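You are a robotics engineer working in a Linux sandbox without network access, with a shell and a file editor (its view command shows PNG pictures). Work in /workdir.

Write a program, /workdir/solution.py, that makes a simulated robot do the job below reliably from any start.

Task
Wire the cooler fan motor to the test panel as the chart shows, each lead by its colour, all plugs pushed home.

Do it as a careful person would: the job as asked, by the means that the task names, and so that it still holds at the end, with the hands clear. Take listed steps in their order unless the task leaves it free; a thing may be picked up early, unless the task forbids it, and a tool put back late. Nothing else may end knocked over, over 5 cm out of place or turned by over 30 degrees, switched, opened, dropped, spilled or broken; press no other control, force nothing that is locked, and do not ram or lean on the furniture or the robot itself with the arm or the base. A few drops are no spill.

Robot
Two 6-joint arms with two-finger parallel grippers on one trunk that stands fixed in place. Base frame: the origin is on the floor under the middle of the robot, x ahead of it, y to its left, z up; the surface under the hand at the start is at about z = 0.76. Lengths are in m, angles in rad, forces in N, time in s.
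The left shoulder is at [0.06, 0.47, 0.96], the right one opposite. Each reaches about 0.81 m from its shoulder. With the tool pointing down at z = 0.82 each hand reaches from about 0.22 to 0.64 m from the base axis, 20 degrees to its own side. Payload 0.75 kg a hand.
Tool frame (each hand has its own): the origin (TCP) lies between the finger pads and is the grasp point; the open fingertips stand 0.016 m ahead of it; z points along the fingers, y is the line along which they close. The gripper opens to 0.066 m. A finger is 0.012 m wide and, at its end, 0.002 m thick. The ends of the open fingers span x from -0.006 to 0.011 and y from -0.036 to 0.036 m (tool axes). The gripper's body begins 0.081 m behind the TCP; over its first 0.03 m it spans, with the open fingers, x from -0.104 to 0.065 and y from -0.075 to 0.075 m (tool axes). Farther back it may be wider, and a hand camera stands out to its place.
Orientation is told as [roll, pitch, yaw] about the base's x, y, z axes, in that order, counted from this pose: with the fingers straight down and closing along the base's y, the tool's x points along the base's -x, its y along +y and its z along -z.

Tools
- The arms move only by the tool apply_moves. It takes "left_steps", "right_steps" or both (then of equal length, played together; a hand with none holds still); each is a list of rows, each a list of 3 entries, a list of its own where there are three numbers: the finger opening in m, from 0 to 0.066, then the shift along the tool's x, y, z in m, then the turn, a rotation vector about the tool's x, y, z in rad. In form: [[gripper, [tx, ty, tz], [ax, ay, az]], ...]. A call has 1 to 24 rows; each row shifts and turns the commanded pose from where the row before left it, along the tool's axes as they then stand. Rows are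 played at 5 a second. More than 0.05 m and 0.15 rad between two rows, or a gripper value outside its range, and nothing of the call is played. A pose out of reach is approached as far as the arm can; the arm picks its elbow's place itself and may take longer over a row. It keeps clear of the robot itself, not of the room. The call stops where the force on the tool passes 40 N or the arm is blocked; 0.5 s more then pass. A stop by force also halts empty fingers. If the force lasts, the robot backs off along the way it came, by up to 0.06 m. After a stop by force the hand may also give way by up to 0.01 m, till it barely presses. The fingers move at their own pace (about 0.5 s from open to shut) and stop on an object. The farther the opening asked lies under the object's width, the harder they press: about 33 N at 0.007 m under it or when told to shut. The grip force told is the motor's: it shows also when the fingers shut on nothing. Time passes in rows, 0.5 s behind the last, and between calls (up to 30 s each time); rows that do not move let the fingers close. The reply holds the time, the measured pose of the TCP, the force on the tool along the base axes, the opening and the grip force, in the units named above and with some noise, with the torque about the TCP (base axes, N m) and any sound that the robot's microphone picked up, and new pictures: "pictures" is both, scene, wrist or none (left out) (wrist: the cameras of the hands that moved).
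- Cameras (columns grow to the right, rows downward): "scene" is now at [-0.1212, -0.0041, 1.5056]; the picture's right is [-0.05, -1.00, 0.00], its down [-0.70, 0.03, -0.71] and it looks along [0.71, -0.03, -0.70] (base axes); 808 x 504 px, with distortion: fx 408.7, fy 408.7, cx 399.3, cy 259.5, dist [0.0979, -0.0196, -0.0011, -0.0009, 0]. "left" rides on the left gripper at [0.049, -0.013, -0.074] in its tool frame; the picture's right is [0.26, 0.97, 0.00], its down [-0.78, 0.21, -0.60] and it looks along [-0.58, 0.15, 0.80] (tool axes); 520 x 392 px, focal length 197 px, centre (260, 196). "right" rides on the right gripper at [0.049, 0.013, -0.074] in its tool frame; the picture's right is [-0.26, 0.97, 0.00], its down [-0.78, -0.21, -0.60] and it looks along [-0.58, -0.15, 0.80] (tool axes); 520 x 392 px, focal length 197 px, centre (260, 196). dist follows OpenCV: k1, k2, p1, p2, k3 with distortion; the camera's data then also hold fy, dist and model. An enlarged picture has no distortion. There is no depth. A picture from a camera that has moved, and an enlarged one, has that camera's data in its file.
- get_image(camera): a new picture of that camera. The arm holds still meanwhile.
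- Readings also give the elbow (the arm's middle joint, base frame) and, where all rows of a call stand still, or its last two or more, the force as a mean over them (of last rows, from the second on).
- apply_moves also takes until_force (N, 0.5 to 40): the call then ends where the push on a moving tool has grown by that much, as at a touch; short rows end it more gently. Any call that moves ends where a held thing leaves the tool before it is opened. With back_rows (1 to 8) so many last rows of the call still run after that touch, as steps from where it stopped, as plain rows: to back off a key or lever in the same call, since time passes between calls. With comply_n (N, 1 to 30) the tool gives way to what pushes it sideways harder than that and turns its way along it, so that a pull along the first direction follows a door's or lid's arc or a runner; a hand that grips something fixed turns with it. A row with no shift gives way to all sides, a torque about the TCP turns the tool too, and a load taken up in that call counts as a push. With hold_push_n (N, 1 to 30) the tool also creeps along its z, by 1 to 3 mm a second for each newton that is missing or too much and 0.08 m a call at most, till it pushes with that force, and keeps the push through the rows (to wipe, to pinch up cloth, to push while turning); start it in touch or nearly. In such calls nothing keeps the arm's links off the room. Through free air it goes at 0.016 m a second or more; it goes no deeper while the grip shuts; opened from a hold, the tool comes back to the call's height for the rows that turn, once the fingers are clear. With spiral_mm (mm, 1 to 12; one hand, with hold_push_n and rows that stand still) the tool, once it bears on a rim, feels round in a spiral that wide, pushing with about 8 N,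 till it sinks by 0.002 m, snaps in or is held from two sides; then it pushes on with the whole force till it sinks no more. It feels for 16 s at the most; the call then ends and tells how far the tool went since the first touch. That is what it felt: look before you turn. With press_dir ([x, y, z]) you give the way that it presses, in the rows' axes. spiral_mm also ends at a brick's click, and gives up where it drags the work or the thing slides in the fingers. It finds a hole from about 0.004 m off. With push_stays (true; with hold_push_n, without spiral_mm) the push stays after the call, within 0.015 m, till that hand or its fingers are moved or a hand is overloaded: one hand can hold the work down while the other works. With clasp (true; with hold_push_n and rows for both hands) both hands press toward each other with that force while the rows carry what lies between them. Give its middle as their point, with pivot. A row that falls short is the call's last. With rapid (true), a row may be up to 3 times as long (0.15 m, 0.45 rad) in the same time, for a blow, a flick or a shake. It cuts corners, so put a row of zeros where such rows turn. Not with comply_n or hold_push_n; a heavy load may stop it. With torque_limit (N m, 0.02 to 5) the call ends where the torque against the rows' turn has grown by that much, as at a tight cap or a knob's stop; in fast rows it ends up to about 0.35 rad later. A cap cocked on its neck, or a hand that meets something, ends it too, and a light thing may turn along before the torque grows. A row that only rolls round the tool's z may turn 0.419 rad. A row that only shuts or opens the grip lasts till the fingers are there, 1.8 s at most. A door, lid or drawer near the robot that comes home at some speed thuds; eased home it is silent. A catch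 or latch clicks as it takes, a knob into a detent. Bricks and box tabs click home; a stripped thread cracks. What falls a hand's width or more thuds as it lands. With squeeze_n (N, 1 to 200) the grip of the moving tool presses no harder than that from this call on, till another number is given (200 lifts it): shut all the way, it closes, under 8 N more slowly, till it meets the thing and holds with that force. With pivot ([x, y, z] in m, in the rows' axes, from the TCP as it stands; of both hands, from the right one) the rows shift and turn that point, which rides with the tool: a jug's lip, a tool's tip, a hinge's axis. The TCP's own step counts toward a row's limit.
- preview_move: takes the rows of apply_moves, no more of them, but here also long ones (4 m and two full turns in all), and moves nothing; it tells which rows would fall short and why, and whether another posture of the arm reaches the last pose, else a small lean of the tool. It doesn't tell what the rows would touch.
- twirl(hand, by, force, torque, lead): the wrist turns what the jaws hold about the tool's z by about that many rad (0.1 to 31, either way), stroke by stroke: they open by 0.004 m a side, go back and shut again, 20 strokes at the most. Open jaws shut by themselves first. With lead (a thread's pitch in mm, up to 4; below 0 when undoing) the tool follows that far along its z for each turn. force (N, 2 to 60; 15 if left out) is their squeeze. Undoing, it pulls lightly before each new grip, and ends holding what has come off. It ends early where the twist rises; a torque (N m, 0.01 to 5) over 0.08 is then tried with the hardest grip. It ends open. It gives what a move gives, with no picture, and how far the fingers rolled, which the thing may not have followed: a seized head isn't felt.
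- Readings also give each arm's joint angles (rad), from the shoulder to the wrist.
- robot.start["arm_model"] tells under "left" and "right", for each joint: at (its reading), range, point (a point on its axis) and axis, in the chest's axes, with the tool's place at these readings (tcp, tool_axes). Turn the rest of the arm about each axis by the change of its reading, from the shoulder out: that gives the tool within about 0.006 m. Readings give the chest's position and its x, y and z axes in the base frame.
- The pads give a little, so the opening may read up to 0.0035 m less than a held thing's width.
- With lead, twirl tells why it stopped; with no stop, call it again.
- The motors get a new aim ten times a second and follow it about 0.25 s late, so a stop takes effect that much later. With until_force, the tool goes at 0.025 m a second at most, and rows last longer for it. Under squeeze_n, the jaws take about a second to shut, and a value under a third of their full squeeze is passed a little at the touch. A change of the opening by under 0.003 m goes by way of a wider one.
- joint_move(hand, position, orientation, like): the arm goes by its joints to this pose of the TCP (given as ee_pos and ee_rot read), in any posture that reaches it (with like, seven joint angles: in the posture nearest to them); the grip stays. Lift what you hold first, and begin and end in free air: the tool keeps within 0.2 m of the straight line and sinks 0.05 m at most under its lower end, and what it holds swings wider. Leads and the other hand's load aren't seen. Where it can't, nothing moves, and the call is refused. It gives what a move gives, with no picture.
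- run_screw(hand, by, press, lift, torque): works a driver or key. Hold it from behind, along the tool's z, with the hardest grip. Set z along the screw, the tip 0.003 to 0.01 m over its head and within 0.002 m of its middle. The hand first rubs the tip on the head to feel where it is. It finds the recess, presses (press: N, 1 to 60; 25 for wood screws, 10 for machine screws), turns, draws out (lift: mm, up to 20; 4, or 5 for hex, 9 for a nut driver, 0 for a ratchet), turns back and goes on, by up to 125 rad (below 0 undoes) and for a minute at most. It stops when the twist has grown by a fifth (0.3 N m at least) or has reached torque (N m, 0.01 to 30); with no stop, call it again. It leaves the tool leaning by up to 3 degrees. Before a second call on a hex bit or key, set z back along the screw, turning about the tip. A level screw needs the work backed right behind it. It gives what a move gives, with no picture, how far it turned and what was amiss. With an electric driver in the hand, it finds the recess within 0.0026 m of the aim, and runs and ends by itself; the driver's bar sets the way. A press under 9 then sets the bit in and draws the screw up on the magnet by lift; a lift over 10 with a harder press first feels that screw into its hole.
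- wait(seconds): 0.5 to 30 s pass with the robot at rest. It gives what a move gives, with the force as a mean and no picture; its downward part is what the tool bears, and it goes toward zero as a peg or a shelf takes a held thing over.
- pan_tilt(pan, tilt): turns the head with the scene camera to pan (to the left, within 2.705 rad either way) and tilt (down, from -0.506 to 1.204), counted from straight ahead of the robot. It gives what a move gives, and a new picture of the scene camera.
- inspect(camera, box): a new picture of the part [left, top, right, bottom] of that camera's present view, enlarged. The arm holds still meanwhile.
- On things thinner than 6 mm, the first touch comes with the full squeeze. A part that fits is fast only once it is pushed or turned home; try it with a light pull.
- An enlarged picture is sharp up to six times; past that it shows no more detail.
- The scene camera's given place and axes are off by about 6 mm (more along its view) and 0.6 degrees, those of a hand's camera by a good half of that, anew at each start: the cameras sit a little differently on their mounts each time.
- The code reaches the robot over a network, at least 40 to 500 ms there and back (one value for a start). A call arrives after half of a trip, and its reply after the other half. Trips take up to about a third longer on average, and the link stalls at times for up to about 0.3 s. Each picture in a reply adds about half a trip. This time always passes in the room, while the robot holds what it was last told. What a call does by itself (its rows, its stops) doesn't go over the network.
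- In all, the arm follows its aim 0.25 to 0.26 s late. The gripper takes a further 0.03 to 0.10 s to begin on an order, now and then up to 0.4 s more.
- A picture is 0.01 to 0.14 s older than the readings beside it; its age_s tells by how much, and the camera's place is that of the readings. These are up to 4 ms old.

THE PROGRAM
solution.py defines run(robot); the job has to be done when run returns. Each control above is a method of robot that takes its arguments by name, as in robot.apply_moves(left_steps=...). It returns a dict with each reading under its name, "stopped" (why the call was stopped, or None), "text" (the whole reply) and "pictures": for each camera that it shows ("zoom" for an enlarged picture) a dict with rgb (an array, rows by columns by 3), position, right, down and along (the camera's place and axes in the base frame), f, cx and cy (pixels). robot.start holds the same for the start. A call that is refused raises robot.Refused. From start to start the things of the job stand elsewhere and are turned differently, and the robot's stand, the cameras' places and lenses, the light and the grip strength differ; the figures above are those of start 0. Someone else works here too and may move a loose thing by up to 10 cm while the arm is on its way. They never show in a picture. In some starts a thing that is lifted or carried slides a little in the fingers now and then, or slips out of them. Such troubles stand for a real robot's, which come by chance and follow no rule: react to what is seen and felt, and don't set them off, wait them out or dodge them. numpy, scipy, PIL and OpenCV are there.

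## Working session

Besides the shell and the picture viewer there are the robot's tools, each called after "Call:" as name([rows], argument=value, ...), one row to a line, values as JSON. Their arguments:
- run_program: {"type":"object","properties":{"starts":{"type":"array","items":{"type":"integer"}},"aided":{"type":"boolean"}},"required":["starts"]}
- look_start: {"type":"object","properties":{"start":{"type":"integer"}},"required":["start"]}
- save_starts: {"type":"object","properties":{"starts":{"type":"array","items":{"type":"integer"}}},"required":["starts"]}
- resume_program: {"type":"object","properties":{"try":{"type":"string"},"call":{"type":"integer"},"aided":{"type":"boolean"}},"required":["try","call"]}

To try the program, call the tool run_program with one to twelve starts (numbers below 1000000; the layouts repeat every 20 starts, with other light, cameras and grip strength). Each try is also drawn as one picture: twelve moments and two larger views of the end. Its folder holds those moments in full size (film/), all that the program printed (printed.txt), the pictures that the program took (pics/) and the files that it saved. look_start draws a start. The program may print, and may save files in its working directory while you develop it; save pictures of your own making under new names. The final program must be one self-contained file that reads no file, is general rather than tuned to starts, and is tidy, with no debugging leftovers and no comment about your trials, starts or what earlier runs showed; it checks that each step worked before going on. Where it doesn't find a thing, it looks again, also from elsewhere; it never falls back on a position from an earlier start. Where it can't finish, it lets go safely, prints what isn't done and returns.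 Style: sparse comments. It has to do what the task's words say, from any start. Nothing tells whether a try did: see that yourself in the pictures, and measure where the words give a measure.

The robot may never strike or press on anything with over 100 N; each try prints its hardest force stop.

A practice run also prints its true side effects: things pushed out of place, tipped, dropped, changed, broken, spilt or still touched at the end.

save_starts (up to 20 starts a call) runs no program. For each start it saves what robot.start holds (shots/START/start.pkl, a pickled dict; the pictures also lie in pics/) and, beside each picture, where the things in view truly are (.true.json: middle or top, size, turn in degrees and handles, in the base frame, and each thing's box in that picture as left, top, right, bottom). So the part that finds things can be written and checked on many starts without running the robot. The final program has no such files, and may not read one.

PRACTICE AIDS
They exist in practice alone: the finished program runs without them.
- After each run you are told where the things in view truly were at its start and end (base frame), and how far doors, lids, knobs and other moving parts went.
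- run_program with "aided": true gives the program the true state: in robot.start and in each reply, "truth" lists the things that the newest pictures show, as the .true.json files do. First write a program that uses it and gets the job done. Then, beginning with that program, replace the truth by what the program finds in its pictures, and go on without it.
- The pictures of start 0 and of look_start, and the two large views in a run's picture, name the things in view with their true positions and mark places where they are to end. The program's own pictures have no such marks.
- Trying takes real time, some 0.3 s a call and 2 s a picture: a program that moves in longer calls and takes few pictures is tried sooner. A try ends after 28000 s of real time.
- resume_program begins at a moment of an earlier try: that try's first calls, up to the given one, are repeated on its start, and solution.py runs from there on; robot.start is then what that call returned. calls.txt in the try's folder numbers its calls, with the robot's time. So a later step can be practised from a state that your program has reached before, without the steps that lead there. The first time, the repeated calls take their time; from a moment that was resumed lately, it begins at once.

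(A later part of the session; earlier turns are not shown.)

```bash
cd /workdir; cat src/c_motion.py
```

```text
def hand_spheres(opening):
    """The hand as rows of x, y, z, radius in tool axes; the first two are the fingertips."""
    half = opening / 2
    rows = [(0.002, s * (half + y), z, r) for y, z, r in
            ((0.001, 0.009, 0.007), (0.005, -0.014, 0.011), (0.018, -0.05, 0.021)) for s in (1, -1)]
    rows += [(x, y, -0.097, 0.017) for x in (-0.02, 0.012) for y in (-0.06, -0.02, 0.02, 0.06)]
    rows += [(-0.093, y, z, 0.013) for y in (-0.011, 0.011) for z in (-0.092, -0.114)]
    rows += [(-0.06, 0, -0.108, 0.025), (0.054, 0, -0.082, 0.012), (0, 0, -0.125, 0.036), (0, 0, -0.165, 0.033),
             (0, 0, -0.2, 0.038)]
    return np.array(rows)


def box_distance(points, low, high):
    gaps = np.maximum(np.subtract(low, points), np.subtract(points, high))
    return norm(np.maximum(gaps, 0)) + np.minimum(gaps.max(-1), 0)


def post_distance(points, centre, radius, top):
    gaps = np.stack([norm(points[..., :2] - centre) - radius, points[..., 2] - top], -1)
    return norm(np.maximum(gaps, 0)) + np.minimum(gaps.max(-1), 0)


def penalty(value, enough, weight=1.0):
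    return weight * (np.maximum(enough - value, 0) / enough) ** 2


class Rig:
    """Moves the arms clear of the things on the table, and takes pictures."""
    FRICTION = np.array([0.003, 0.010, 0.007, 0.003, 0.005, 0.004])

    def __init__(self, robot):
        self.robot, self.state = robot, robot.start
        self.arms = {hand: Arm(robot.start, hand) for hand in HANDS}
        self.world = World(self.arms)
        self.lag = {hand: np.zeros(6) for hand in HANDS}
        self.opening = {hand: 0.066 for hand in HANDS}
        self.held = {hand: None for hand in HANDS}
        self.seated = set()
        self.located, self.scene, self.views, self.table = False, None, [], None

    def joints(self, hand):
        arm, q = self.arms[hand], np.array(self.state[hand + '_joint angles'])[Arm.JOINTS]
        p, rot = arm.pose(q)
        read = Rotation.from_euler('xyz', self.state[hand + '_ee_rot']).as_matrix() @ DOWNWARD
        miss = np.r_[self.state[hand + '_ee_pos'] - p, unspin(read @ rot.T)]
        jac, weights = arm.jacobian(q), np.array([25.0] * 3 + [1.0] * 3)
        return q + np.linalg.solve(jac.T * weights @ jac + 0.1 * np.eye(6), jac.T * weights @ miss)

    def tool(self, hand):
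        return self.world.tool(hand, self.joints(hand))

    def width(self, hand):
        return self.state[hand + '_gripper_width']

    def solve(self, hand, p, rot):
        """The readings at which the tool truly stands at this pose."""
        q = self.arms[hand].inverse(p, rot)
        return q - self.world.error(hand, q)

    def body(self, hand, q, opening, held=None):
        p, rot, points, _ = self.arms[hand].forward(q)
        spheres = hand_spheres(opening)
        spheres[19, 1] = EYE[hand][1]
        if held:
            spheres = np.vstack([[[*(held.centre + s * held.axis), RADIUS] for s in (TIP - RADIUS, -HALF)], spheres])
        forearm = points[..., 4:5, :] + np.array([[0.2], [0.4], [0.6]]) * (points[..., 2:3, :] - points[..., 4:5, :])
        centres = np.concatenate([p[..., None, :] + spheres[:, :3] @ flip(rot), forearm], -2)
        return centres, np.r_[spheres[:, 3], [0.038] * 3]

    def distance(self, points, plugs=()):
        """From these points to the panel with its chart, the motor, and the plugs in the named sockets."""
        if not self.located:
            return points[..., 2] - 1.0
        found = []
        for name in ROWS:
            origin, inward, left = self.world.frame(name)
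            local = (points - origin * [1, 1, 0]) @ np.array([inward, left, UP]).T
            if name == 'panel':
                found.append(box_distance(local, [0, -0.135, 0], [0.125, 0.135, 0.834]))
                local[..., 0] -= 0.17 * (local[..., 2] - 0.834)
                found.append(box_distance(local, [0.04, -0.135, 0], [0.06, 0.135, 1.02]))
                found.append(box_distance(local, [0.04, -0.135, 0], [0.125, 0.135, 0.845]))
                found.append(box_distance(local, [0.04, -0.09, 0], [0.11, 0.09, 0.96]))
            else:
                found.append(box_distance(local, [0, -0.064, 0], [0.027, 0.064, 0.83]))
                found.append(box_distance(local, [0, -0.056, 0], [0.13, 0.056, 0.772]))
                found += [post_distance(local, [0.075, 0], r, top) for r, top in ((0.048, 0.888), (0.016, 0.9), (0.005, 0.926))]
        for name in plugs:
            inward, v = self.world.frame(name)[1], points - self.world.socket(name)
            found.append(norm(v - np.clip(v @ inward, -0.04, 0)[..., None] * inward) - RADIUS)
        return np.min(found, 0)

    def clearance(self, hand, q, opening, held=None, close=False, skip=None):
        """Least distance of the arm from everything, for the readings q; close is for work with the fingertips."""
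        centres, radii = self.body(hand, q + self.world.error(hand, q), opening, held)
        fingers = 6 if held else 4
        gaps = self.distance(centres, self.seated - {skip}) - radii
        gaps[..., :fingers] += 0.014 * close
        return np.minimum(gaps.min(-1), (centres[..., 2] - radii - TABLE)[..., fingers:].min(-1))

    def leeway(self, hand, q, opening):
        """How much nearer the robot would let the hand come to its own platform."""
        centres, radii = self.body(hand, q, opening)
        return (box_distance(centres, [-1, -1, 0], [0.153, 1, 0.815]) - radii).min(-1) - 0.032

    def strain(self, hand, q, opening, **options):
        """The cost of working in a posture; infinite where it cannot be taken."""
        slack, leeway = self.arms[hand].slack(q), self.leeway(hand, q, opening)
        clear = self.clearance(hand, q, opening, **options)
        cost = (penalty(clear, 0.022, 5) + penalty(leeway, 0.02, 3) + penalty(slack, 0.3, 1.5)
                + penalty(np.abs(q[..., 4]), 0.4, 3))
        return np.where((slack > 0.05) & (leeway > 0.001) & (clear > 0.006), cost, np.inf)

    def rows(self, hand, path, pace):
        """Eased rows along a joint path, each leading by what the joints' friction holds back."""
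        arm, start = self.arms[hand], self.joints(hand)
        p, rot = arm.pose(path)
        efforts = np.max([norm(np.diff(p, axis=0)) / 0.046, norm(unspin(flip(rot[:-1]) @ rot[1:])) / 0.14,
                          np.abs(np.diff(path, axis=0)).max(1) / 0.17], 0)
        marks = np.r_[0, np.cumsum(efforts + 1e-9)]
        count = int(1.5 * marks[-1] / pace) + 2
        while True:
            t = np.arange(1, count + 1) / count
            aims = np.array([np.interp(marks[-1] * t * t * (3 - 2 * t), marks, column) for column in path.T]).T
            commands, lag = [start + self.lag[hand]], self.lag[hand]
            for aim, step in zip(aims, np.diff(np.vstack([start, aims]), axis=0)):
                lag = lag + (self.FRICTION * np.sign(step) - lag) * np.minimum(1, np.abs(step) / 0.001)
                commands.append(aim + lag)
            p, rot = arm.pose(np.array(commands))
            shifts, turns = apply(flip(rot[:-1]), np.diff(p, axis=0)), unspin(flip(rot[:-1]) @ rot[1:])
            if norm(shifts).max() < 0.0495 and norm(turns).max() < 0.148:
                return [[self.opening[hand], s.tolist(), a.tolist()] for s, a in zip(shifts, turns)], commands[-1], lag
            count += 1

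    def send(self, hand, rows, **options):
        self.state = self.robot.apply_moves(**{hand + '_steps': rows}, **options)
        if self.held[hand] and self.width(hand) < 0.005:
            self.held[hand] = None
            raise Setback('the plug slipped out of the fingers')
        return self.state

    def follow(self, hand, path, pace=1.0, **options):
        """Plays a joint path; tells whether a touch that was asked for ended it."""
        start = self.joints(hand)
        path = np.vstack([start, path])
        rows, command, lag = self.rows(hand, path, pace)
        if len(rows) > 24:
            fine = np.linspace(0, len(path) - 1, 2 * len(path) - 1)
            path = np.array([np.interp(fine, np.arange(len(path)), column) for column in path.T]).T
            half = len(path) // 2
            return self.follow(hand, path[1:half + 1], pace, **options) or self.follow(hand, path[half + 1:], pace, **options)
        reply = self.send(hand, rows, **options)
        end = self.joints(hand)
        if reply['stopped'] and 'until_force' in options:
            self.lag[hand] = lag
            return True
        astray = norm(self.arms[hand].pose(end)[0] - self.arms[hand].pose(path[-1])[0]) > 0.03
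        if reply['stopped'] or astray:
            self.lag[hand] = np.zeros(6)
            raise Setback(f'the {hand} arm did not get through')
        tracked = np.clip(command - end, -1.6 * self.FRICTION, 1.6 * self.FRICTION)
        self.lag[hand] = np.where(np.abs(end - start) > 2.5 * self.FRICTION, lag, tracked)
        return False

    def line(self, hand, p, rot=None, pace=0.6, **options):
        """Takes the tool straight to a true pose."""
        q = self.joints(hand)
        p0, rot0 = self.world.tool(hand, q)
        turn = np.zeros(3) if rot is None else unspin(rot @ rot0.T)
        path, true = [], q + self.world.error(hand, q)
        for t in np.linspace(0.125, 1, 8):
            true = self.arms[hand].nearest(p0 + t * (p - p0), spin(t * turn) @ rot0, true)
            q = true - self.world.error(hand, q)
            q = true - self.world.error(hand, q)
            path.append(q)
        if self.arms[hand].slack(np.array(path)).min() < min(0, self.arms[hand].slack(self.joints(hand)) - 0.02):
            raise Setback(f'the {hand} arm cannot reach there')
        return self.follow(hand, path, pace, **options)

    def travel(self, hand, goal, pace=1.0, opening=None, anchor=None):
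        """Takes the arm to the readings goal along the best of many arcs; anchor is where a held lead ends."""
        arm, start, held = self.arms[hand], self.joints(hand), self.held[hand]
        if opening is not None:
            self.opening[hand] = opening
        width = max(self.opening[hand], self.width(hand))
        p0, p1 = arm.pose(np.array([start, goal]))[0]
        t = np.linspace(0, 1, 25)[:, None]
        blend = np.hstack([(1 - t) ** 3, 3 * t * (1 - t) ** 2, 3 * t * t * (1 - t), t ** 3])

        def shortfall(gaps):
            ends = np.minimum(gaps[:, :1] + 0.3 * t.T, gaps[:, -1:] + 0.3 * (1 - t.T))
            return np.maximum(np.minimum(0.04, ends) - gaps, 0).max(1)

        def best(lifts, backs, outs, timings):
            points, shares = [], []
            for lift, back, out, timing in product(lifts, backs, outs, timings):
                offset = np.array([-back, SIDE[hand] * out, lift])
                controls = np.array([p0, p0 + 0.15 * (p1 - p0) + offset, p1 - 0.15 * (p1 - p0) + offset, p1])
                if lift:
                    controls[1:3, 2] = np.maximum(controls[1:3, 2], max(p0[2], p1[2]))
                points.append(blend @ controls)
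                shares.append(t ** timing if timing >= 1 else 1 - (1 - t) ** (1 / timing))
            points, guess = np.array(points), start + t * (goal - start) + 0 * np.array(shares)
            guess[..., 3:] = (start + np.array(shares) * (goal - start))[..., 3:]
            paths = arm.through(points, guess)
            clear, leeway = self.clearance(hand, paths, width, held), self.leeway(hand, paths, width)
            short = shortfall(clear)
            if held:
                short += 0.5 * shortfall(self.distance(points * [1, 1, 0] + (TABLE + 0.02) * UP))
            if anchor is not None:
                far = norm(points - anchor)
                short += 0.3 * (far.max(1) - far[:, [0, -1]].max(1))
            faults = (np.maximum(np.minimum(0.01, leeway[:, [0, -1]].min(1) - 0.001) - leeway.min(1), 0)
                      + norm(arm.pose(paths)[0] - points).max(1) + 0.1 * np.maximum(-arm.slack(paths).min(1), 0))
            cost = (norm(np.diff(points, axis=1)).sum(1) + 0.1 * norm(np.diff(paths, axis=1)).sum(1) + 20 * short
                    + 600 * short ** 2 + 100 * faults)
            return paths[cost.argmin()], (short + faults)[cost.argmin()]

        path, fault = best((0, 0.04), (0, 0.05), (0,), (1,))
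        if fault > 0.004:
            path, fault = best((0, 0.05, 0.12, 0.22), (0, 0.07, 0.16), (0, 0.1, 0.22), (0.4, 1, 2.5))
        self.follow(hand, path[1:], pace)

    def grip(self, hand, opening):
        self.opening[hand] = opening
        if opening > 0:
            self.held[hand] = None
        self.send(hand, [[opening, [0, 0, 0], [0, 0, 0]]])

    def rest(self, hand):
        return self.solve(hand, np.array([0.29, 0.44 * SIDE[hand], 1.1]), DOWNWARD)

    def park(self, hand):
        if norm(self.joints(hand) - self.rest(hand)) > 0.15:
            self.travel(hand, self.rest(hand))

    def glance(self, hand):
        q = self.joints(hand)
        self.world.arrive(hand, q)
        return self.world.settle(View(self.robot.get_image(camera=hand)['pictures'][hand], hand, q, self.width(hand)))

    def zoom(self, hand, point, power):
        """An enlarged picture from a hand's camera, centred near a point."""
        q, first = self.joints(hand), self.robot.start['pictures'][hand]
        self.world.arrive(hand, q)
        p, rot = self.world.tool(hand, q)
        p0, rot0 = self.arms[hand].pose(self.arms[hand].at)
        place = p0 + rot0 @ ((point - p) @ rot - self.world.x[self.world.part[hand, 'mount']][:3])
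        box = zoom_box(View(first).project(place), first, power)
        return self.world.settle(View(self.robot.inspect(camera=hand, box=box)['pictures']['zoom'], hand, q, self.width(hand)))


def zoom_box(pixel, picture, power):
    size = np.array(picture['rgb'].shape[1::-1])
    half = size / (2 * power)
    middle = np.clip(pixel, half, size - half)
    return [int(round(v)) for v in (*(middle - half), *(middle + half))]
```

```bash
cd /workdir; cat src/d_plan.py
```

```text
Plan = namedtuple('Plan', 'cost hand tilt skew plug socket')
TILTS = np.radians([10, 16, 21, 26, 31, 36])
SKEWS = np.radians([-36, -24, -12, 0, 12, 24, 36])
ROLLS = np.radians([-40, -30, -20, -10, 0, 10, 20, 30, 40])
JAW, RELEASE, HOVER, PIN = 0.026, 0.02, 0.07, TIP - HALF


def mesh(*values):
    return [a.ravel() for a in np.meshgrid(*values, indexing='ij')]


def flat(points, z=0.0):
    return points * [1, 1, 0] + np.multiply.outer(z, UP)


def grasp_pose(centre, yaw, tilt):
    """The tool with its fingertips on the table, to either side of a lying plug."""
    ahead = 0.006 * np.cos(tilt) + 0.016 * np.sin(tilt) - 0.007
    height = 0.011 * np.sin(tilt) + 0.016 * np.cos(tilt)
    return flat(centre, TABLE + height) - np.asarray(ahead)[..., None] * heading(yaw), stance(yaw, tilt)


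def usual_hold(tilt):
    p, rot = grasp_pose(np.zeros(3), 0.0, tilt)
    return Plug(apply(flip(rot), (TABLE + RADIUS) * UP - p), rot[..., 0, :], 1.0)


class Scout(Rig):
    """Finds the motor, the panel and the plugs."""

    def overlook(self, point, focal=1150):
        box = zoom_box(View(self.scene).project(point), self.scene, focal / self.scene['f'])
        return self.world.settle(View(self.robot.inspect(camera='scene', box=box)['pictures']['zoom']))

    def hidden(self, points, margin=0.0):
        """Whether the motor or the panel stands between the head camera and these points."""
        rays = self.views[0].place - points
        steps = np.arange(0, 0.27, 0.01)[:, None] * (rays / rays[..., 2:])[..., None, :]
        return self.distance(points[..., None, :] + steps).min(-1) < margin

    def locate(self, views, units=ROWS):
        """Brings the poses of the units up to date; tells whether their free sockets were all found."""
        discs, complete = [dark_discs(view) for view in views], True
        for name in units:
            free = [socket for socket in ROWS[name][0] if socket not in self.seated]
            enough = min(len(free), max(3, len(free) - 2))
            found = [self.world.match(view, blobs, free) if self.located else {} for view, blobs in zip(views, discs)]
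            if max(map(len, found)) < enough:
                rows = [find_row(view, blobs, name, free) for view, blobs in zip(views, discs) if len(blobs)]
                pose, hits = max(rows, key=lambda row: len(row[1]), default=(None, {}))
                if len(hits) >= max(enough, 3):
                    self.world.reset(name, pose)
                    found = [self.world.match(view, blobs, free) for view, blobs in zip(views, discs)]
            complete &= max(map(len, found)) >= enough
            for i, view in enumerate(views):
                if len(found[i]) >= min(2, len(free)):
                    self.world.learn(view, found[i])
                    used = np.array(list(found[i].values())).reshape(-1, 1, 2)
                    discs[i] = discs[i][np.all(norm(discs[i][:, :2] - used) > 1, 0)]
        return complete

    def look(self):
        for hand in HANDS:
            self.park(hand)
        for tilt, x in ((0.9, 0.42), (0.75, 0.55), (1.05, 0.35)):
            if self.scene is None:
                self.state = self.robot.pan_tilt(pan=0.0, tilt=tilt)
                self.scene = self.state['pictures']['scene']
            self.views = [self.overlook(np.array([x, y, TABLE])) for y in (0, 0.3, -0.3)]
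            if self.locate(self.views) or self.located:
                self.located = True
                self.table = TableMap([self.world.settle(view) for view in self.views], self.hidden)
                return
            self.scene = None
        raise Setback('the sockets of the motor and the panel are not to be seen')

    def loose_plugs(self, colour, views):
        found = [plug for view in views for plug in lying_plugs(view, colour, TableMap.LOW + 0.04, TableMap.HIGH - 0.04)
                 if plug.score > 0.6 and self.distance(plug.centre) > 0.008
                 and (view.hand or not self.hidden(plug.centre) and self.table.around(plug.centre) > 0.4)]
        plugs = []
        for plug in sorted(found, key=lambda plug: -plug.score):
            if all(norm(plug.centre - other.centre) > 0.011 for other in plugs):
                plugs.append(plug)
        return plugs[:len(set(CHART[colour]) - self.seated)]

    def calibrate(self, hand):
        """Shows the sockets to a hand's camera from several sides, to learn where that arm truly stands."""
        views = []
        for swing, dip, far in ((55, 38, 0.34), (25, 58, 0.27), (0, 48, 0.23)):
            origin, inward, left = self.world.frame('panel')
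            more, turn, aside = mesh((0, 0.03, 0.06), np.radians([0, 10, 20]), (0.06, 0.1, 0.14))
            yaw, dip = bearing(inward) - SIDE[hand] * (np.radians(swing) + turn), np.radians(dip)
            rot = stance(yaw, np.pi / 2 - dip - 0.2)
            eye = origin + SIDE[hand] * aside[:, None] * left - (far + more)[:, None] * (np.cos(dip) * heading(yaw) - np.sin(dip) * UP)
            q = self.solve(hand, eye - rot @ EYE[hand], rot)
            cost = (self.strain(hand, q, 0.066) + penalty(self.clearance(hand, q, 0.066), 0.05, 8)
                    + 5 * more + turn + 3 * np.abs(aside - 0.08) + 0.3 * norm(q - self.joints(hand)))
            if np.isfinite(cost.min()):
                self.travel(hand, q[cost.argmin()], opening=0.066)
                views.append(self.glance(hand))
                self.sight(views[-1], 3)
        for side in (1, -1) if views else ():
            corner, pixel, clarity = fingertip([self.world.settle(view) for view in views], side)
            if clarity > 0.25:
                self.world.learn_mount(views[-1], corner, pixel)

    def sight(self, view, least):
        """Takes in the free sockets that a hand's camera shows."""
        found = self.world.match(view, dark_discs(view), [name for name in OWNER if name not in self.seated])
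        if len(found) < least:
            return {}
        self.world.learn(view, found)
        return found


class Planner(Scout):
    """Chooses arm, grasp and posture."""

    def facing(self, name, held, roll, gap, rise=0.0):
        """The tool with a held plug in line with a socket and its tip this far before the face."""
        inward = self.world.frame(name)[1]
        rot = stance(bearing(inward), np.arcsin(held.axis[..., 2]), roll)
        rot = between(apply(rot, held.axis), inward) @ rot
        return self.world.socket(name) - gap * inward + rise * UP - apply(rot, held.centre + TIP * held.axis), rot

    def insertions(self, hand, name, held, roll):
        """The cost of each way into a socket, and the readings at which it begins."""
        seat, front, above = (self.solve(hand, *self.facing(name, held, roll, *where))
                              for where in ((-PIN,), (0.026,), (0.045, 0.1)))
        cost = (self.strain(hand, seat, RELEASE, close=True, skip=name)
                + (self.strain(hand, front, 0.01, close=True, skip=name) + self.strain(hand, above, 0.01)) / 2)
        return cost + 1.5 * roll ** 2 + 3 * np.maximum(norm(seat - above) + norm(seat - front) - 1.2, 0), above

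    def grasps(self, hand, centre, yaw, tilt):
        """The cost of each way to grasp a lying plug, and the readings at which it begins."""
        p, rot = grasp_pose(centre, yaw, tilt)
        low, high = self.solve(hand, p, rot), self.solve(hand, p + HOVER * UP, rot)
        spheres = hand_spheres(JAW)[2:]
        undersides = p[..., None, :] + spheres[:, :3] @ flip(rot) - spheres[:, 3:] * UP
        crowding = (self.table.may_be_filled(undersides) * ramp(undersides[..., 2], 0.88, 0.8)).max(-1)
        return (self.strain(hand, low, JAW, close=True) + self.strain(hand, high, JAW) / 2 + 4 * crowding
                + 3 * np.maximum(norm(high - low) - 0.7, 0) + 4 * (tilt - 0.43) ** 2), high

    def entangled(self, colour, plug):
        """Whether other wires lie where the fingers close."""
        points = plug.centre + patch(range(-14, 10, 3), (-14, -11, -8, 8, 11, 14)) @ level_frame(plug.axis)[:2]
        return any(self.table.at(layer, points).sum() > 2 for other, layer in self.table.leads.items()
                   if other not in (colour, 'black'))

    def plan(self, plug, socket, hands=HANDS):
        """The best way to take a lying plug to a socket, or with no socket just to pick it up."""
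        plans = []
        for hand in hands:
            tilt, skew = mesh(TILTS, SKEWS)
            cost, q = self.grasps(hand, plug.centre, bearing(plug.axis) + skew, tilt)
            cost = cost + 4 * skew ** 2 + 0.1 * norm(q - self.rest(hand))
            if socket:
                held_tilt, roll = mesh(TILTS, ROLLS)
                after, goal = self.insertions(hand, socket, usual_hold(held_tilt), roll)
                cost += np.where(tilt[:, None] == held_tilt, after + 0.04 * norm(q[:, None] - goal) ** 2, np.inf).min(1)
            i = cost.argmin()
            plans.append(Plan(cost[i], hand, tilt[i], skew[i], plug, socket))
        return min(plans, key=lambda plan: plan.cost)

    def mouth(self, name):
        """Where the wire leaves a plug in this socket."""
        return self.world.socket(name) - 0.045 * self.world.frame(name)[1]

    def spots(self):
        """Open places on the table, with a cost for how narrow each is."""
        x, y = mesh(np.arange(0.23, 0.56, 0.015), np.arange(-0.44, 0.45, 0.025))
        points = np.stack([x, y, 0 * x + TABLE + RADIUS], -1)
        taken = ~self.table.bare | np.any(list(self.table.leads.values()), 0)
        room = self.table.at(self.table.room(taken), points)
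        keep = (self.table.around(points) > 0.6) & (self.distance(points, self.seated) > 0.045)
        return points[keep], penalty(room[keep], 0.035, 4)

    def onward(self, centres, yaws, socket):
        """The cost of taking plugs that lay like this to a socket."""
        costs = []
        for hand, tilt in product(HANDS, TILTS[[2, 3, 4]]):
            after, goal = self.insertions(hand, socket, usual_hold(tilt), ROLLS)
            if np.isfinite(after.min()):
                cost, q = self.grasps(hand, centres, yaws, tilt + 0 * yaws)
                costs.append(cost + (after + 0.04 * norm(q[:, None] - goal) ** 2).min(1))
        return np.min(costs + [np.full(len(centres), np.inf)], 0)

    def choose(self, colour, plugs):
        """The next step with a lead. Its legs are not to cross, and a plug that no arm can take to its socket is moved."""
        free = [name for name in CHART[colour] if name not in self.seated]
        plans = []
        for plug in plugs:
            doubt = 3 * self.entangled(colour, plug) + 4 * max(0.85 - plug.score, 0)
            for name in free + [None]:
                plan = self.plan(plug, name)
                crossed = name and len(plugs) == 2 and (
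                    (np.cross(plug.axis, sum(other.centre - plug.centre for other in plugs))[2] > 0)
                    != (sum(self.world.socket(other)[1] - self.world.socket(name)[1] for other in free) > 0))
                plans.append(plan._replace(cost=plan.cost + doubt + (5 * crossed if name else 12)))
        return min(plans, key=lambda plan: plan.cost)
```

```bash
cd /workdir; cat src/e_job.py; cat dev/tail.py dev/exp1.py dev/lg.py dev/build.sh
```

```text
class Job(Planner):
    """Picks the plugs up and pushes them home."""

    def spot(self, hand, colour, plug, reach):
        """Finds a lying plug again with the hand's camera."""
        view = self.zoom(hand, plug.centre, 1.6)
        found = [other for other in lying_plugs(view, colour, plug.centre - reach, plug.centre + reach)
                 if other.score > 0.55 and other.axis @ plug.axis > 0.85]
        if not found:
            raise Setback(f'the {colour} plug is not where it was seen')
        return min(found, key=lambda other: norm(other.centre - plug.centre) - 0.04 * other.score)

    def touch_down(self, hand, p, rot):
        """Lowers the tool until it meets the table, which is expected at p."""
        for _ in range(3):
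            before = self.tool(hand)[0][2]
            touched = self.line(hand, p - 0.012 * UP, rot, until_force=6)
            height = self.tool(hand)[0][2]
            if touched and (height < p[2] + 0.002 or before - height < 0.002):
                break
        return height - p[2]

    def examine(self, hand, colour):
        """Measures how the plug sits between the fingers."""
        (p, rot), held = self.tool(hand), self.held[hand]
        view = self.zoom(hand, p + rot @ (held.centre + 0.012 * held.axis), 2.4)
        fit = held_plug(view, colour, held)
        if fit.score > 0.5:
            self.held[hand] = held = fit
        proud = HALF + (held.centre - [-0.006, 0, 0.016]) @ held.axis
        if not 0.001 < proud < 0.025 or not 0.05 < held.axis[2] < 0.75:
            raise Setback(f'the {colour} plug sits badly in the fingers')
        return view

    def pick(self, colour, plan):
        hand, plug = plan.hand, plan.plug

        def pose(rise):
            p, rot = grasp_pose(plug.centre, bearing(plug.axis) + plan.skew, plan.tilt)
            return p + rise * UP, rot

        self.travel(hand, self.solve(hand, *pose(HOVER)), opening=JAW)
        plug = self.spot(hand, colour, plug, 0.025)
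        self.line(hand, *pose(0.024))
        plug = self.spot(hand, colour, plug, 0.012)
        if norm(self.tool(hand)[0] - pose(0.024)[0]) > 0.003:
            self.line(hand, *pose(0.016))
        if self.touch_down(hand, *pose(0)) > 0.008:
            raise Setback('the fingers came down on something')
        self.grip(hand, 0.0)
        if not 0.0075 < self.width(hand) < 0.0118:
            raise Setback(f'the fingers did not close on the {colour} plug alone')
        self.held[hand] = usual_hold(plan.tilt)
        self.line(hand, *pose(HOVER))
        self.examine(hand, colour)

    def lay(self, hand, colour):
        """Puts the held plug down where it can be taken to its socket."""
        held, free = self.held[hand], [name for name in CHART[colour] if name not in self.seated]
        anchor, here = self.anchor(colour), self.tool(hand)[0]
        centres, cost = self.spots()
        cost += 5 * norm(centres - here)
        if anchor is not None:
            cost += penalty(LENGTH[colour] - norm(centres - anchor), 0.13, 30)
        index, yaw = mesh(np.argsort(cost)[:120], np.radians(np.arange(-150, 151, 30)))
        tilt = np.clip(np.arcsin(held.axis[2]), 0.1, 0.7)
        own, q = self.grasps(hand, centres[index], yaw, tilt + 0 * yaw)
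        cost = cost[index] + own + 0.2 * norm(q - self.joints(hand)) ** 2
        few = np.argsort(cost)[:500]
        i = few[np.argmin(cost[few] + np.minimum(self.onward(centres[index[few]], yaw[few], free[0]), 20))]
        if np.isfinite(cost[i]):
            self.travel(hand, q[i], anchor=anchor)
            self.touch_down(hand, *grasp_pose(centres[index[i]], yaw[i], tilt))
        self.let_go(hand)

    def let_go(self, hand, opening=JAW):
        self.grip(hand, opening)
        p, rot = self.tool(hand)
        self.line(hand, p - 0.03 * rot[:, 2] + 0.025 * UP)

    def anchor(self, colour):
        return next((self.mouth(name) for name in CHART[colour] if name in self.seated), None)

    def approach(self, hand, name):
        """The roll with which to enter a socket, and the readings for a look at it from above."""
        cost, q = self.insertions(hand, name, self.held[hand], ROLLS)
        i = np.argmin(cost + 0.04 * norm(q - self.joints(hand)) ** 2)
        if not np.isfinite(cost[i]):
            raise Setback(f'the plug cannot be brought to {name} as it is held')
        return ROLLS[i], q[i]

    def aim(self, hand, colour, name, roll, gap, reach):
        """Holds the plug just before a socket and measures both; tells whether the socket was seen."""
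        p, rot = self.facing(name, self.held[hand], roll, gap)
        self.line(hand, p - 0.25 * EYE[hand][1] * rot[:, 1] * (gap + 0.01) / 0.03, rot)
        view = self.examine(hand, colour)
        centre, share = fit_disc(view, self.world.socket(name), self.world.frame(name)[2], reach)
        if share > 0.25:
            self.world.learn(view, {name: view.project(centre)}, 0.0004)
        return share > 0.25

    def push(self, hand, name, roll):
        """Pushes the plug in from just before the socket; tells whether it snapped home."""
        held = self.held[hand]
        for _ in range(2):
            p, rot = self.facing(name, held, roll, 0.004)
            self.line(hand, p, rot, pace=0.3)
            if norm(np.cross(self.tool(hand)[0] - p, self.world.frame(name)[1])) < 0.0015:
                break
        still = [[0.0, [0, 0, 0], [0, 0, 0]]] * 6
        reply = self.send(hand, still, hold_push_n=15, spiral_mm=4, press_dir=held.axis.tolist())
        self.lag[hand] = np.zeros(6)
        return 'snap' in str(reply.get('heard'))

    def back_off(self, hand, distance):
        p, rot = self.tool(hand)
        self.line(hand, p - distance * rot @ self.held[hand].axis, pace=0.3)

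    def insert(self, hand, colour, name):
        roll, q = self.approach(hand, name)
        self.travel(hand, q, pace=0.8, anchor=self.anchor(colour))
        self.world.loosen(OWNER[name], [0.001, 0.001, 0.005])
        if not any(OWNER[seen] == OWNER[name] for seen in self.sight(self.glance(hand), 1)):
            raise Setback(f'{name} is not where it was seen')
        for _ in range(3):
            seen = [self.aim(hand, colour, name, roll, gap, reach) for gap, reach in ((0.026, 0.007), (0.012, 0.004))]
            if not any(seen):
                break
            home = self.push(hand, name, roll)
            self.world.loosen(OWNER[name], [0.001, 0.001, 0.01])
            if home:
                self.seated.add(name)
                self.let_go(hand, RELEASE)
                return
            self.back_off(hand, 0.03)
        raise Setback(f'the {colour} plug did not go into {name}')

    def advance(self, colour):
        """Does the next thing that this lead needs."""
        plugs = self.loose_plugs(colour, self.views)
        if not plugs:
            raise Setback(f'no loose {colour} plug is to be seen')
        plan = self.choose(colour, plugs)
        if not np.isfinite(plan.cost):
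            raise Setback(f'no hand can get at the {colour} plug')
        self.pick(colour, plan)
        if plan.socket is None:
            self.lay(plan.hand, colour)
            return
        self.insert(plan.hand, colour, plan.socket)

    def recover(self, colour):
        for hand in HANDS:
            try:
                if self.held[hand]:
                    self.lay(hand, colour)
                elif self.tool(hand)[0][2] < 0.83:
                    self.let_go(hand)
            except Setback as trouble:
                print(trouble)

    def work(self):
        self.look()
        for hand in HANDS:
            self.calibrate(hand)
            self.park(hand)
        failures = dict.fromkeys(CHART, 0)
        while True:
            self.look()
            todo = [colour for colour, names in CHART.items() if not self.seated.issuperset(names) and failures[colour] < 3]
            if not todo:
                return
            try:
                self.advance(todo[0])
            except Setback as trouble:
                print(trouble)
                failures[todo[0]] += 1
                self.recover(todo[0])


def run(robot):
    job = Job(robot)
    job.work()
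    for colour, names in CHART.items():
        for name in names:
            if name not in job.seated:
                print(f'Not done: the {colour} lead is not plugged into {name}.')


import pickle, traceback, time as _time
np.set_printoptions(precision=4, suppress=True, linewidth=200)
TRACE = []
def _short(v):
    if isinstance(v, Plug): return 'Plug(%s,%s,%.2f)' % (np.round(np.asarray(v.centre) * 1e3, 1), np.round(v.axis, 2), v.score)
    if isinstance(v, Plan): return 'Plan(%.1f %s t%.0f s%.0f %s %s)' % (v.cost, v.hand, np.degrees(v.tilt), np.degrees(v.skew), _short(v.plug), v.socket)
    if isinstance(v, View): return 'view'
    if isinstance(v, dict): return '{%s}' % ','.join(map(str, v))
    if isinstance(v, (list, tuple)): return '(%s)' % ', '.join(map(_short, v))
    if isinstance(v, np.ndarray): return 'R' if v.shape == (3, 3) else str(v) if v.size < 7 else 'arr'
    if isinstance(v, float): return '%.4f' % v
    return str(v)
class Recorder:
    def __init__(s, robot):
        s.robot, s.log, s.start, s.Refused = robot, [], robot.start, robot.Refused
    def __getattr__(s, name):
        def call(**k):
            try: r = getattr(s.robot, name)(**k)
            except s.Refused as e:
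                s.log.append((name, k, str(e))); raise
            s.log.append((name, k, dict(r, pictures={c: dict(p, rgb=cv2.imencode('.png', p['rgb'])[1]) for c, p in r.get('pictures', {}).items()})))
            if r.get('stopped') or r.get('heard') or 'as far as the arm' in r['text']:
                TRACE.append('%4d   ! %s %s %s' % (len(s.log), str(r.get('stopped'))[:110], r.get('heard'), 'SHORT' if 'as far as the arm' in r['text'] else ''))
            return r
        return call
REC = [None]
def _traced(owner, name, enter=False):
    f = owner[name] if isinstance(owner, dict) else getattr(owner, name)
    def g(*a, **k):
        args = a if isinstance(owner, dict) else a[1:]
        if enter: TRACE.append('%4d > %s %s' % (len(REC[0].log), name, _short(args)))
        try: r = f(*a, **k)
        except Setback as e:
            TRACE.append('%4d   %s SETBACK %s' % (len(REC[0].log), name, e)); raise
        if not enter: TRACE.append('%4d   %s %s -> %s' % (len(REC[0].log), name, _short(args), _short(r)))
        return r
    if isinstance(owner, dict): owner[name] = g
    else: setattr(owner, name, g)
for _n in ('look', 'calibrate', 'pick', 'hang', 'lay', 'insert', 'recover', 'dangle', 'reseat', 'unplug', 'search', 'drag'):
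    if hasattr(Job, _n): _traced(Job, _n, True)
for _n in ('locate', 'loose_plugs', 'choose', 'spot', 'touch_down', 'sight', 'approach', 'push', 'depth'):
    if hasattr(Job, _n): _traced(Job, _n)
for _n in ('held_plug', 'fit_disc', 'fingertip'): _traced(globals(), _n)
_run = run
def run(robot):
    REC[0] = rec = Recorder(robot)
    try: _run(rec)
    except Exception: print(traceback.format_exc()[-900:])
    finally:
        if type(robot).__name__ not in ('Fake', 'Replay'):
            pickle.dump((rec.start, rec.log), open('log.pkl', 'wb')); open('trace.txt', 'w').write('\n'.join(TRACE) + '\n')


class Stop(Exception): pass
COUNT=[0]
def push(self, hand, name, roll):
    held = self.held[hand]; COUNT[0]+=1
    def note(tag):
        p,rot=self.tool(hand); o,n,l=self.world.frame(name); d=p+rot@(held.centre+TIP*held.axis)-self.world.socket(name); F=np.array(self.state[hand+'_force'])
        TRACE.append('%4d      %s tip %s F %s heard %s'%(len(REC[0].log),tag,(np.array([n,l,UP])@d*1e3).round(1),(np.array([n,l,UP])@F).round(1),self.state.get('heard')))
    p, rot = self.facing(name, held, roll, 0.004); self.line(hand, p, rot, pace=0.3); note('front')
    home=0
    for depth in np.arange(0.002,0.046,0.004):
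        q=self.solve(hand,*self.facing(name,held,roll,-depth))
        if depth==0.002: command=self.joints(hand)+self.lag[hand]; sign=np.sign(q-self.joints(hand))
        new=q+self.FRICTION*sign; a=self.arms[hand]; (p0,r0),(p1,r1)=a.pose(command),a.pose(new); command=new
        self.send(hand,[[0.0,(r0.T@(p1-p0)/2).tolist(),(unspin(r0.T@r1)/2).tolist()]]*2); note('%.0f'%(depth*1e3))
        if home or 'snap' in str(self.state.get('heard')): home+=1
        if home or int(depth*1e3+.5) in(6,14,22,30): self.zoom(hand,self.world.socket(name),2.4)
        if home>=3 or self.state['stopped']: break
    self.lag[hand]=command-self.joints(hand) if not self.state['stopped'] else np.zeros(6)
    a=self.arms[hand]; (p0,r0),(p1,r1)=a.pose(self.joints(hand)+self.lag[hand]),a.pose(self.joints(hand))
    self.send(hand,[[0.0,(r0.T@(p1-p0)/2).tolist(),(unspin(r0.T@r1)/2).tolist()]]*2); self.lag[hand]=np.zeros(6); note('relax')
    if not home: raise Stop
    return True
Job.push=push
_adv=Job.advance
def advance(self,colour):
    if COUNT[0]>=4: raise Stop
    _adv(self,colour)
Job.advance=advance
def recover(self,colour): raise Stop
Job.recover=recover
import pickle,cv2,numpy as np,sys
def load(run):
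    import glob
    d=glob.glob(f'/workdir/runs/{run}')[0] if '_' in run else None
    s,L=pickle.load(open(d+'/log.pkl','rb')); return s,L
def pic(L,i):
    p=list(L[i-1][2]['pictures'].values())[0]; return cv2.imdecode(p['rgb'],1)[:,:,::-1].copy()
def mont(ims,cols,w,out='/workdir/pics/a.png'):
    h=max(int(i.shape[0]*w/i.shape[1]) for i,_ in ims); T=[]
    for i,t in ims:
        c=np.zeros((h,w,3),np.uint8); j=cv2.resize(i,(w,int(i.shape[0]*w/i.shape[1])),interpolation=cv2.INTER_AREA); c[:j.shape[0]]=j; cv2.putText(c,str(t),(3,14),0,0.5,(0,255,0),1); T.append(c)
    while len(T)%cols: T.append(T[0]*0)
    cv2.imwrite(out,np.vstack([np.hstack(T[k:k+cols]) for k in range(0,len(T),cols)]))
if __name__=='__main__':
    cols,w=int(sys.argv[1]),int(sys.argv[2]); ims=[]
    for a in sys.argv[3:]:
        if '_' in a: s,L=load(a); name=a[9:]
        elif '-' in a:
            lo,hi=map(int,a.split('-')); ims+=[(pic(L,i),f'{name}:{i}') for i in range(lo,min(hi,len(L))+1) if not isinstance(L[i-1][2],str) and L[i-1][2]['pictures']]
        else: ims.append((pic(L,int(a)),f'{name}:{a}'))
    mont(ims,cols,w)
#!/bin/sh
cd /workdir
if [ "$1" = final ]; then cat src/[a-e]_*.py > solution.py; else cat src/[a-e]_*.py dev/tail.py > solution.py; fi
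python3 -m py_compile solution.py && wc -l solution.py
```

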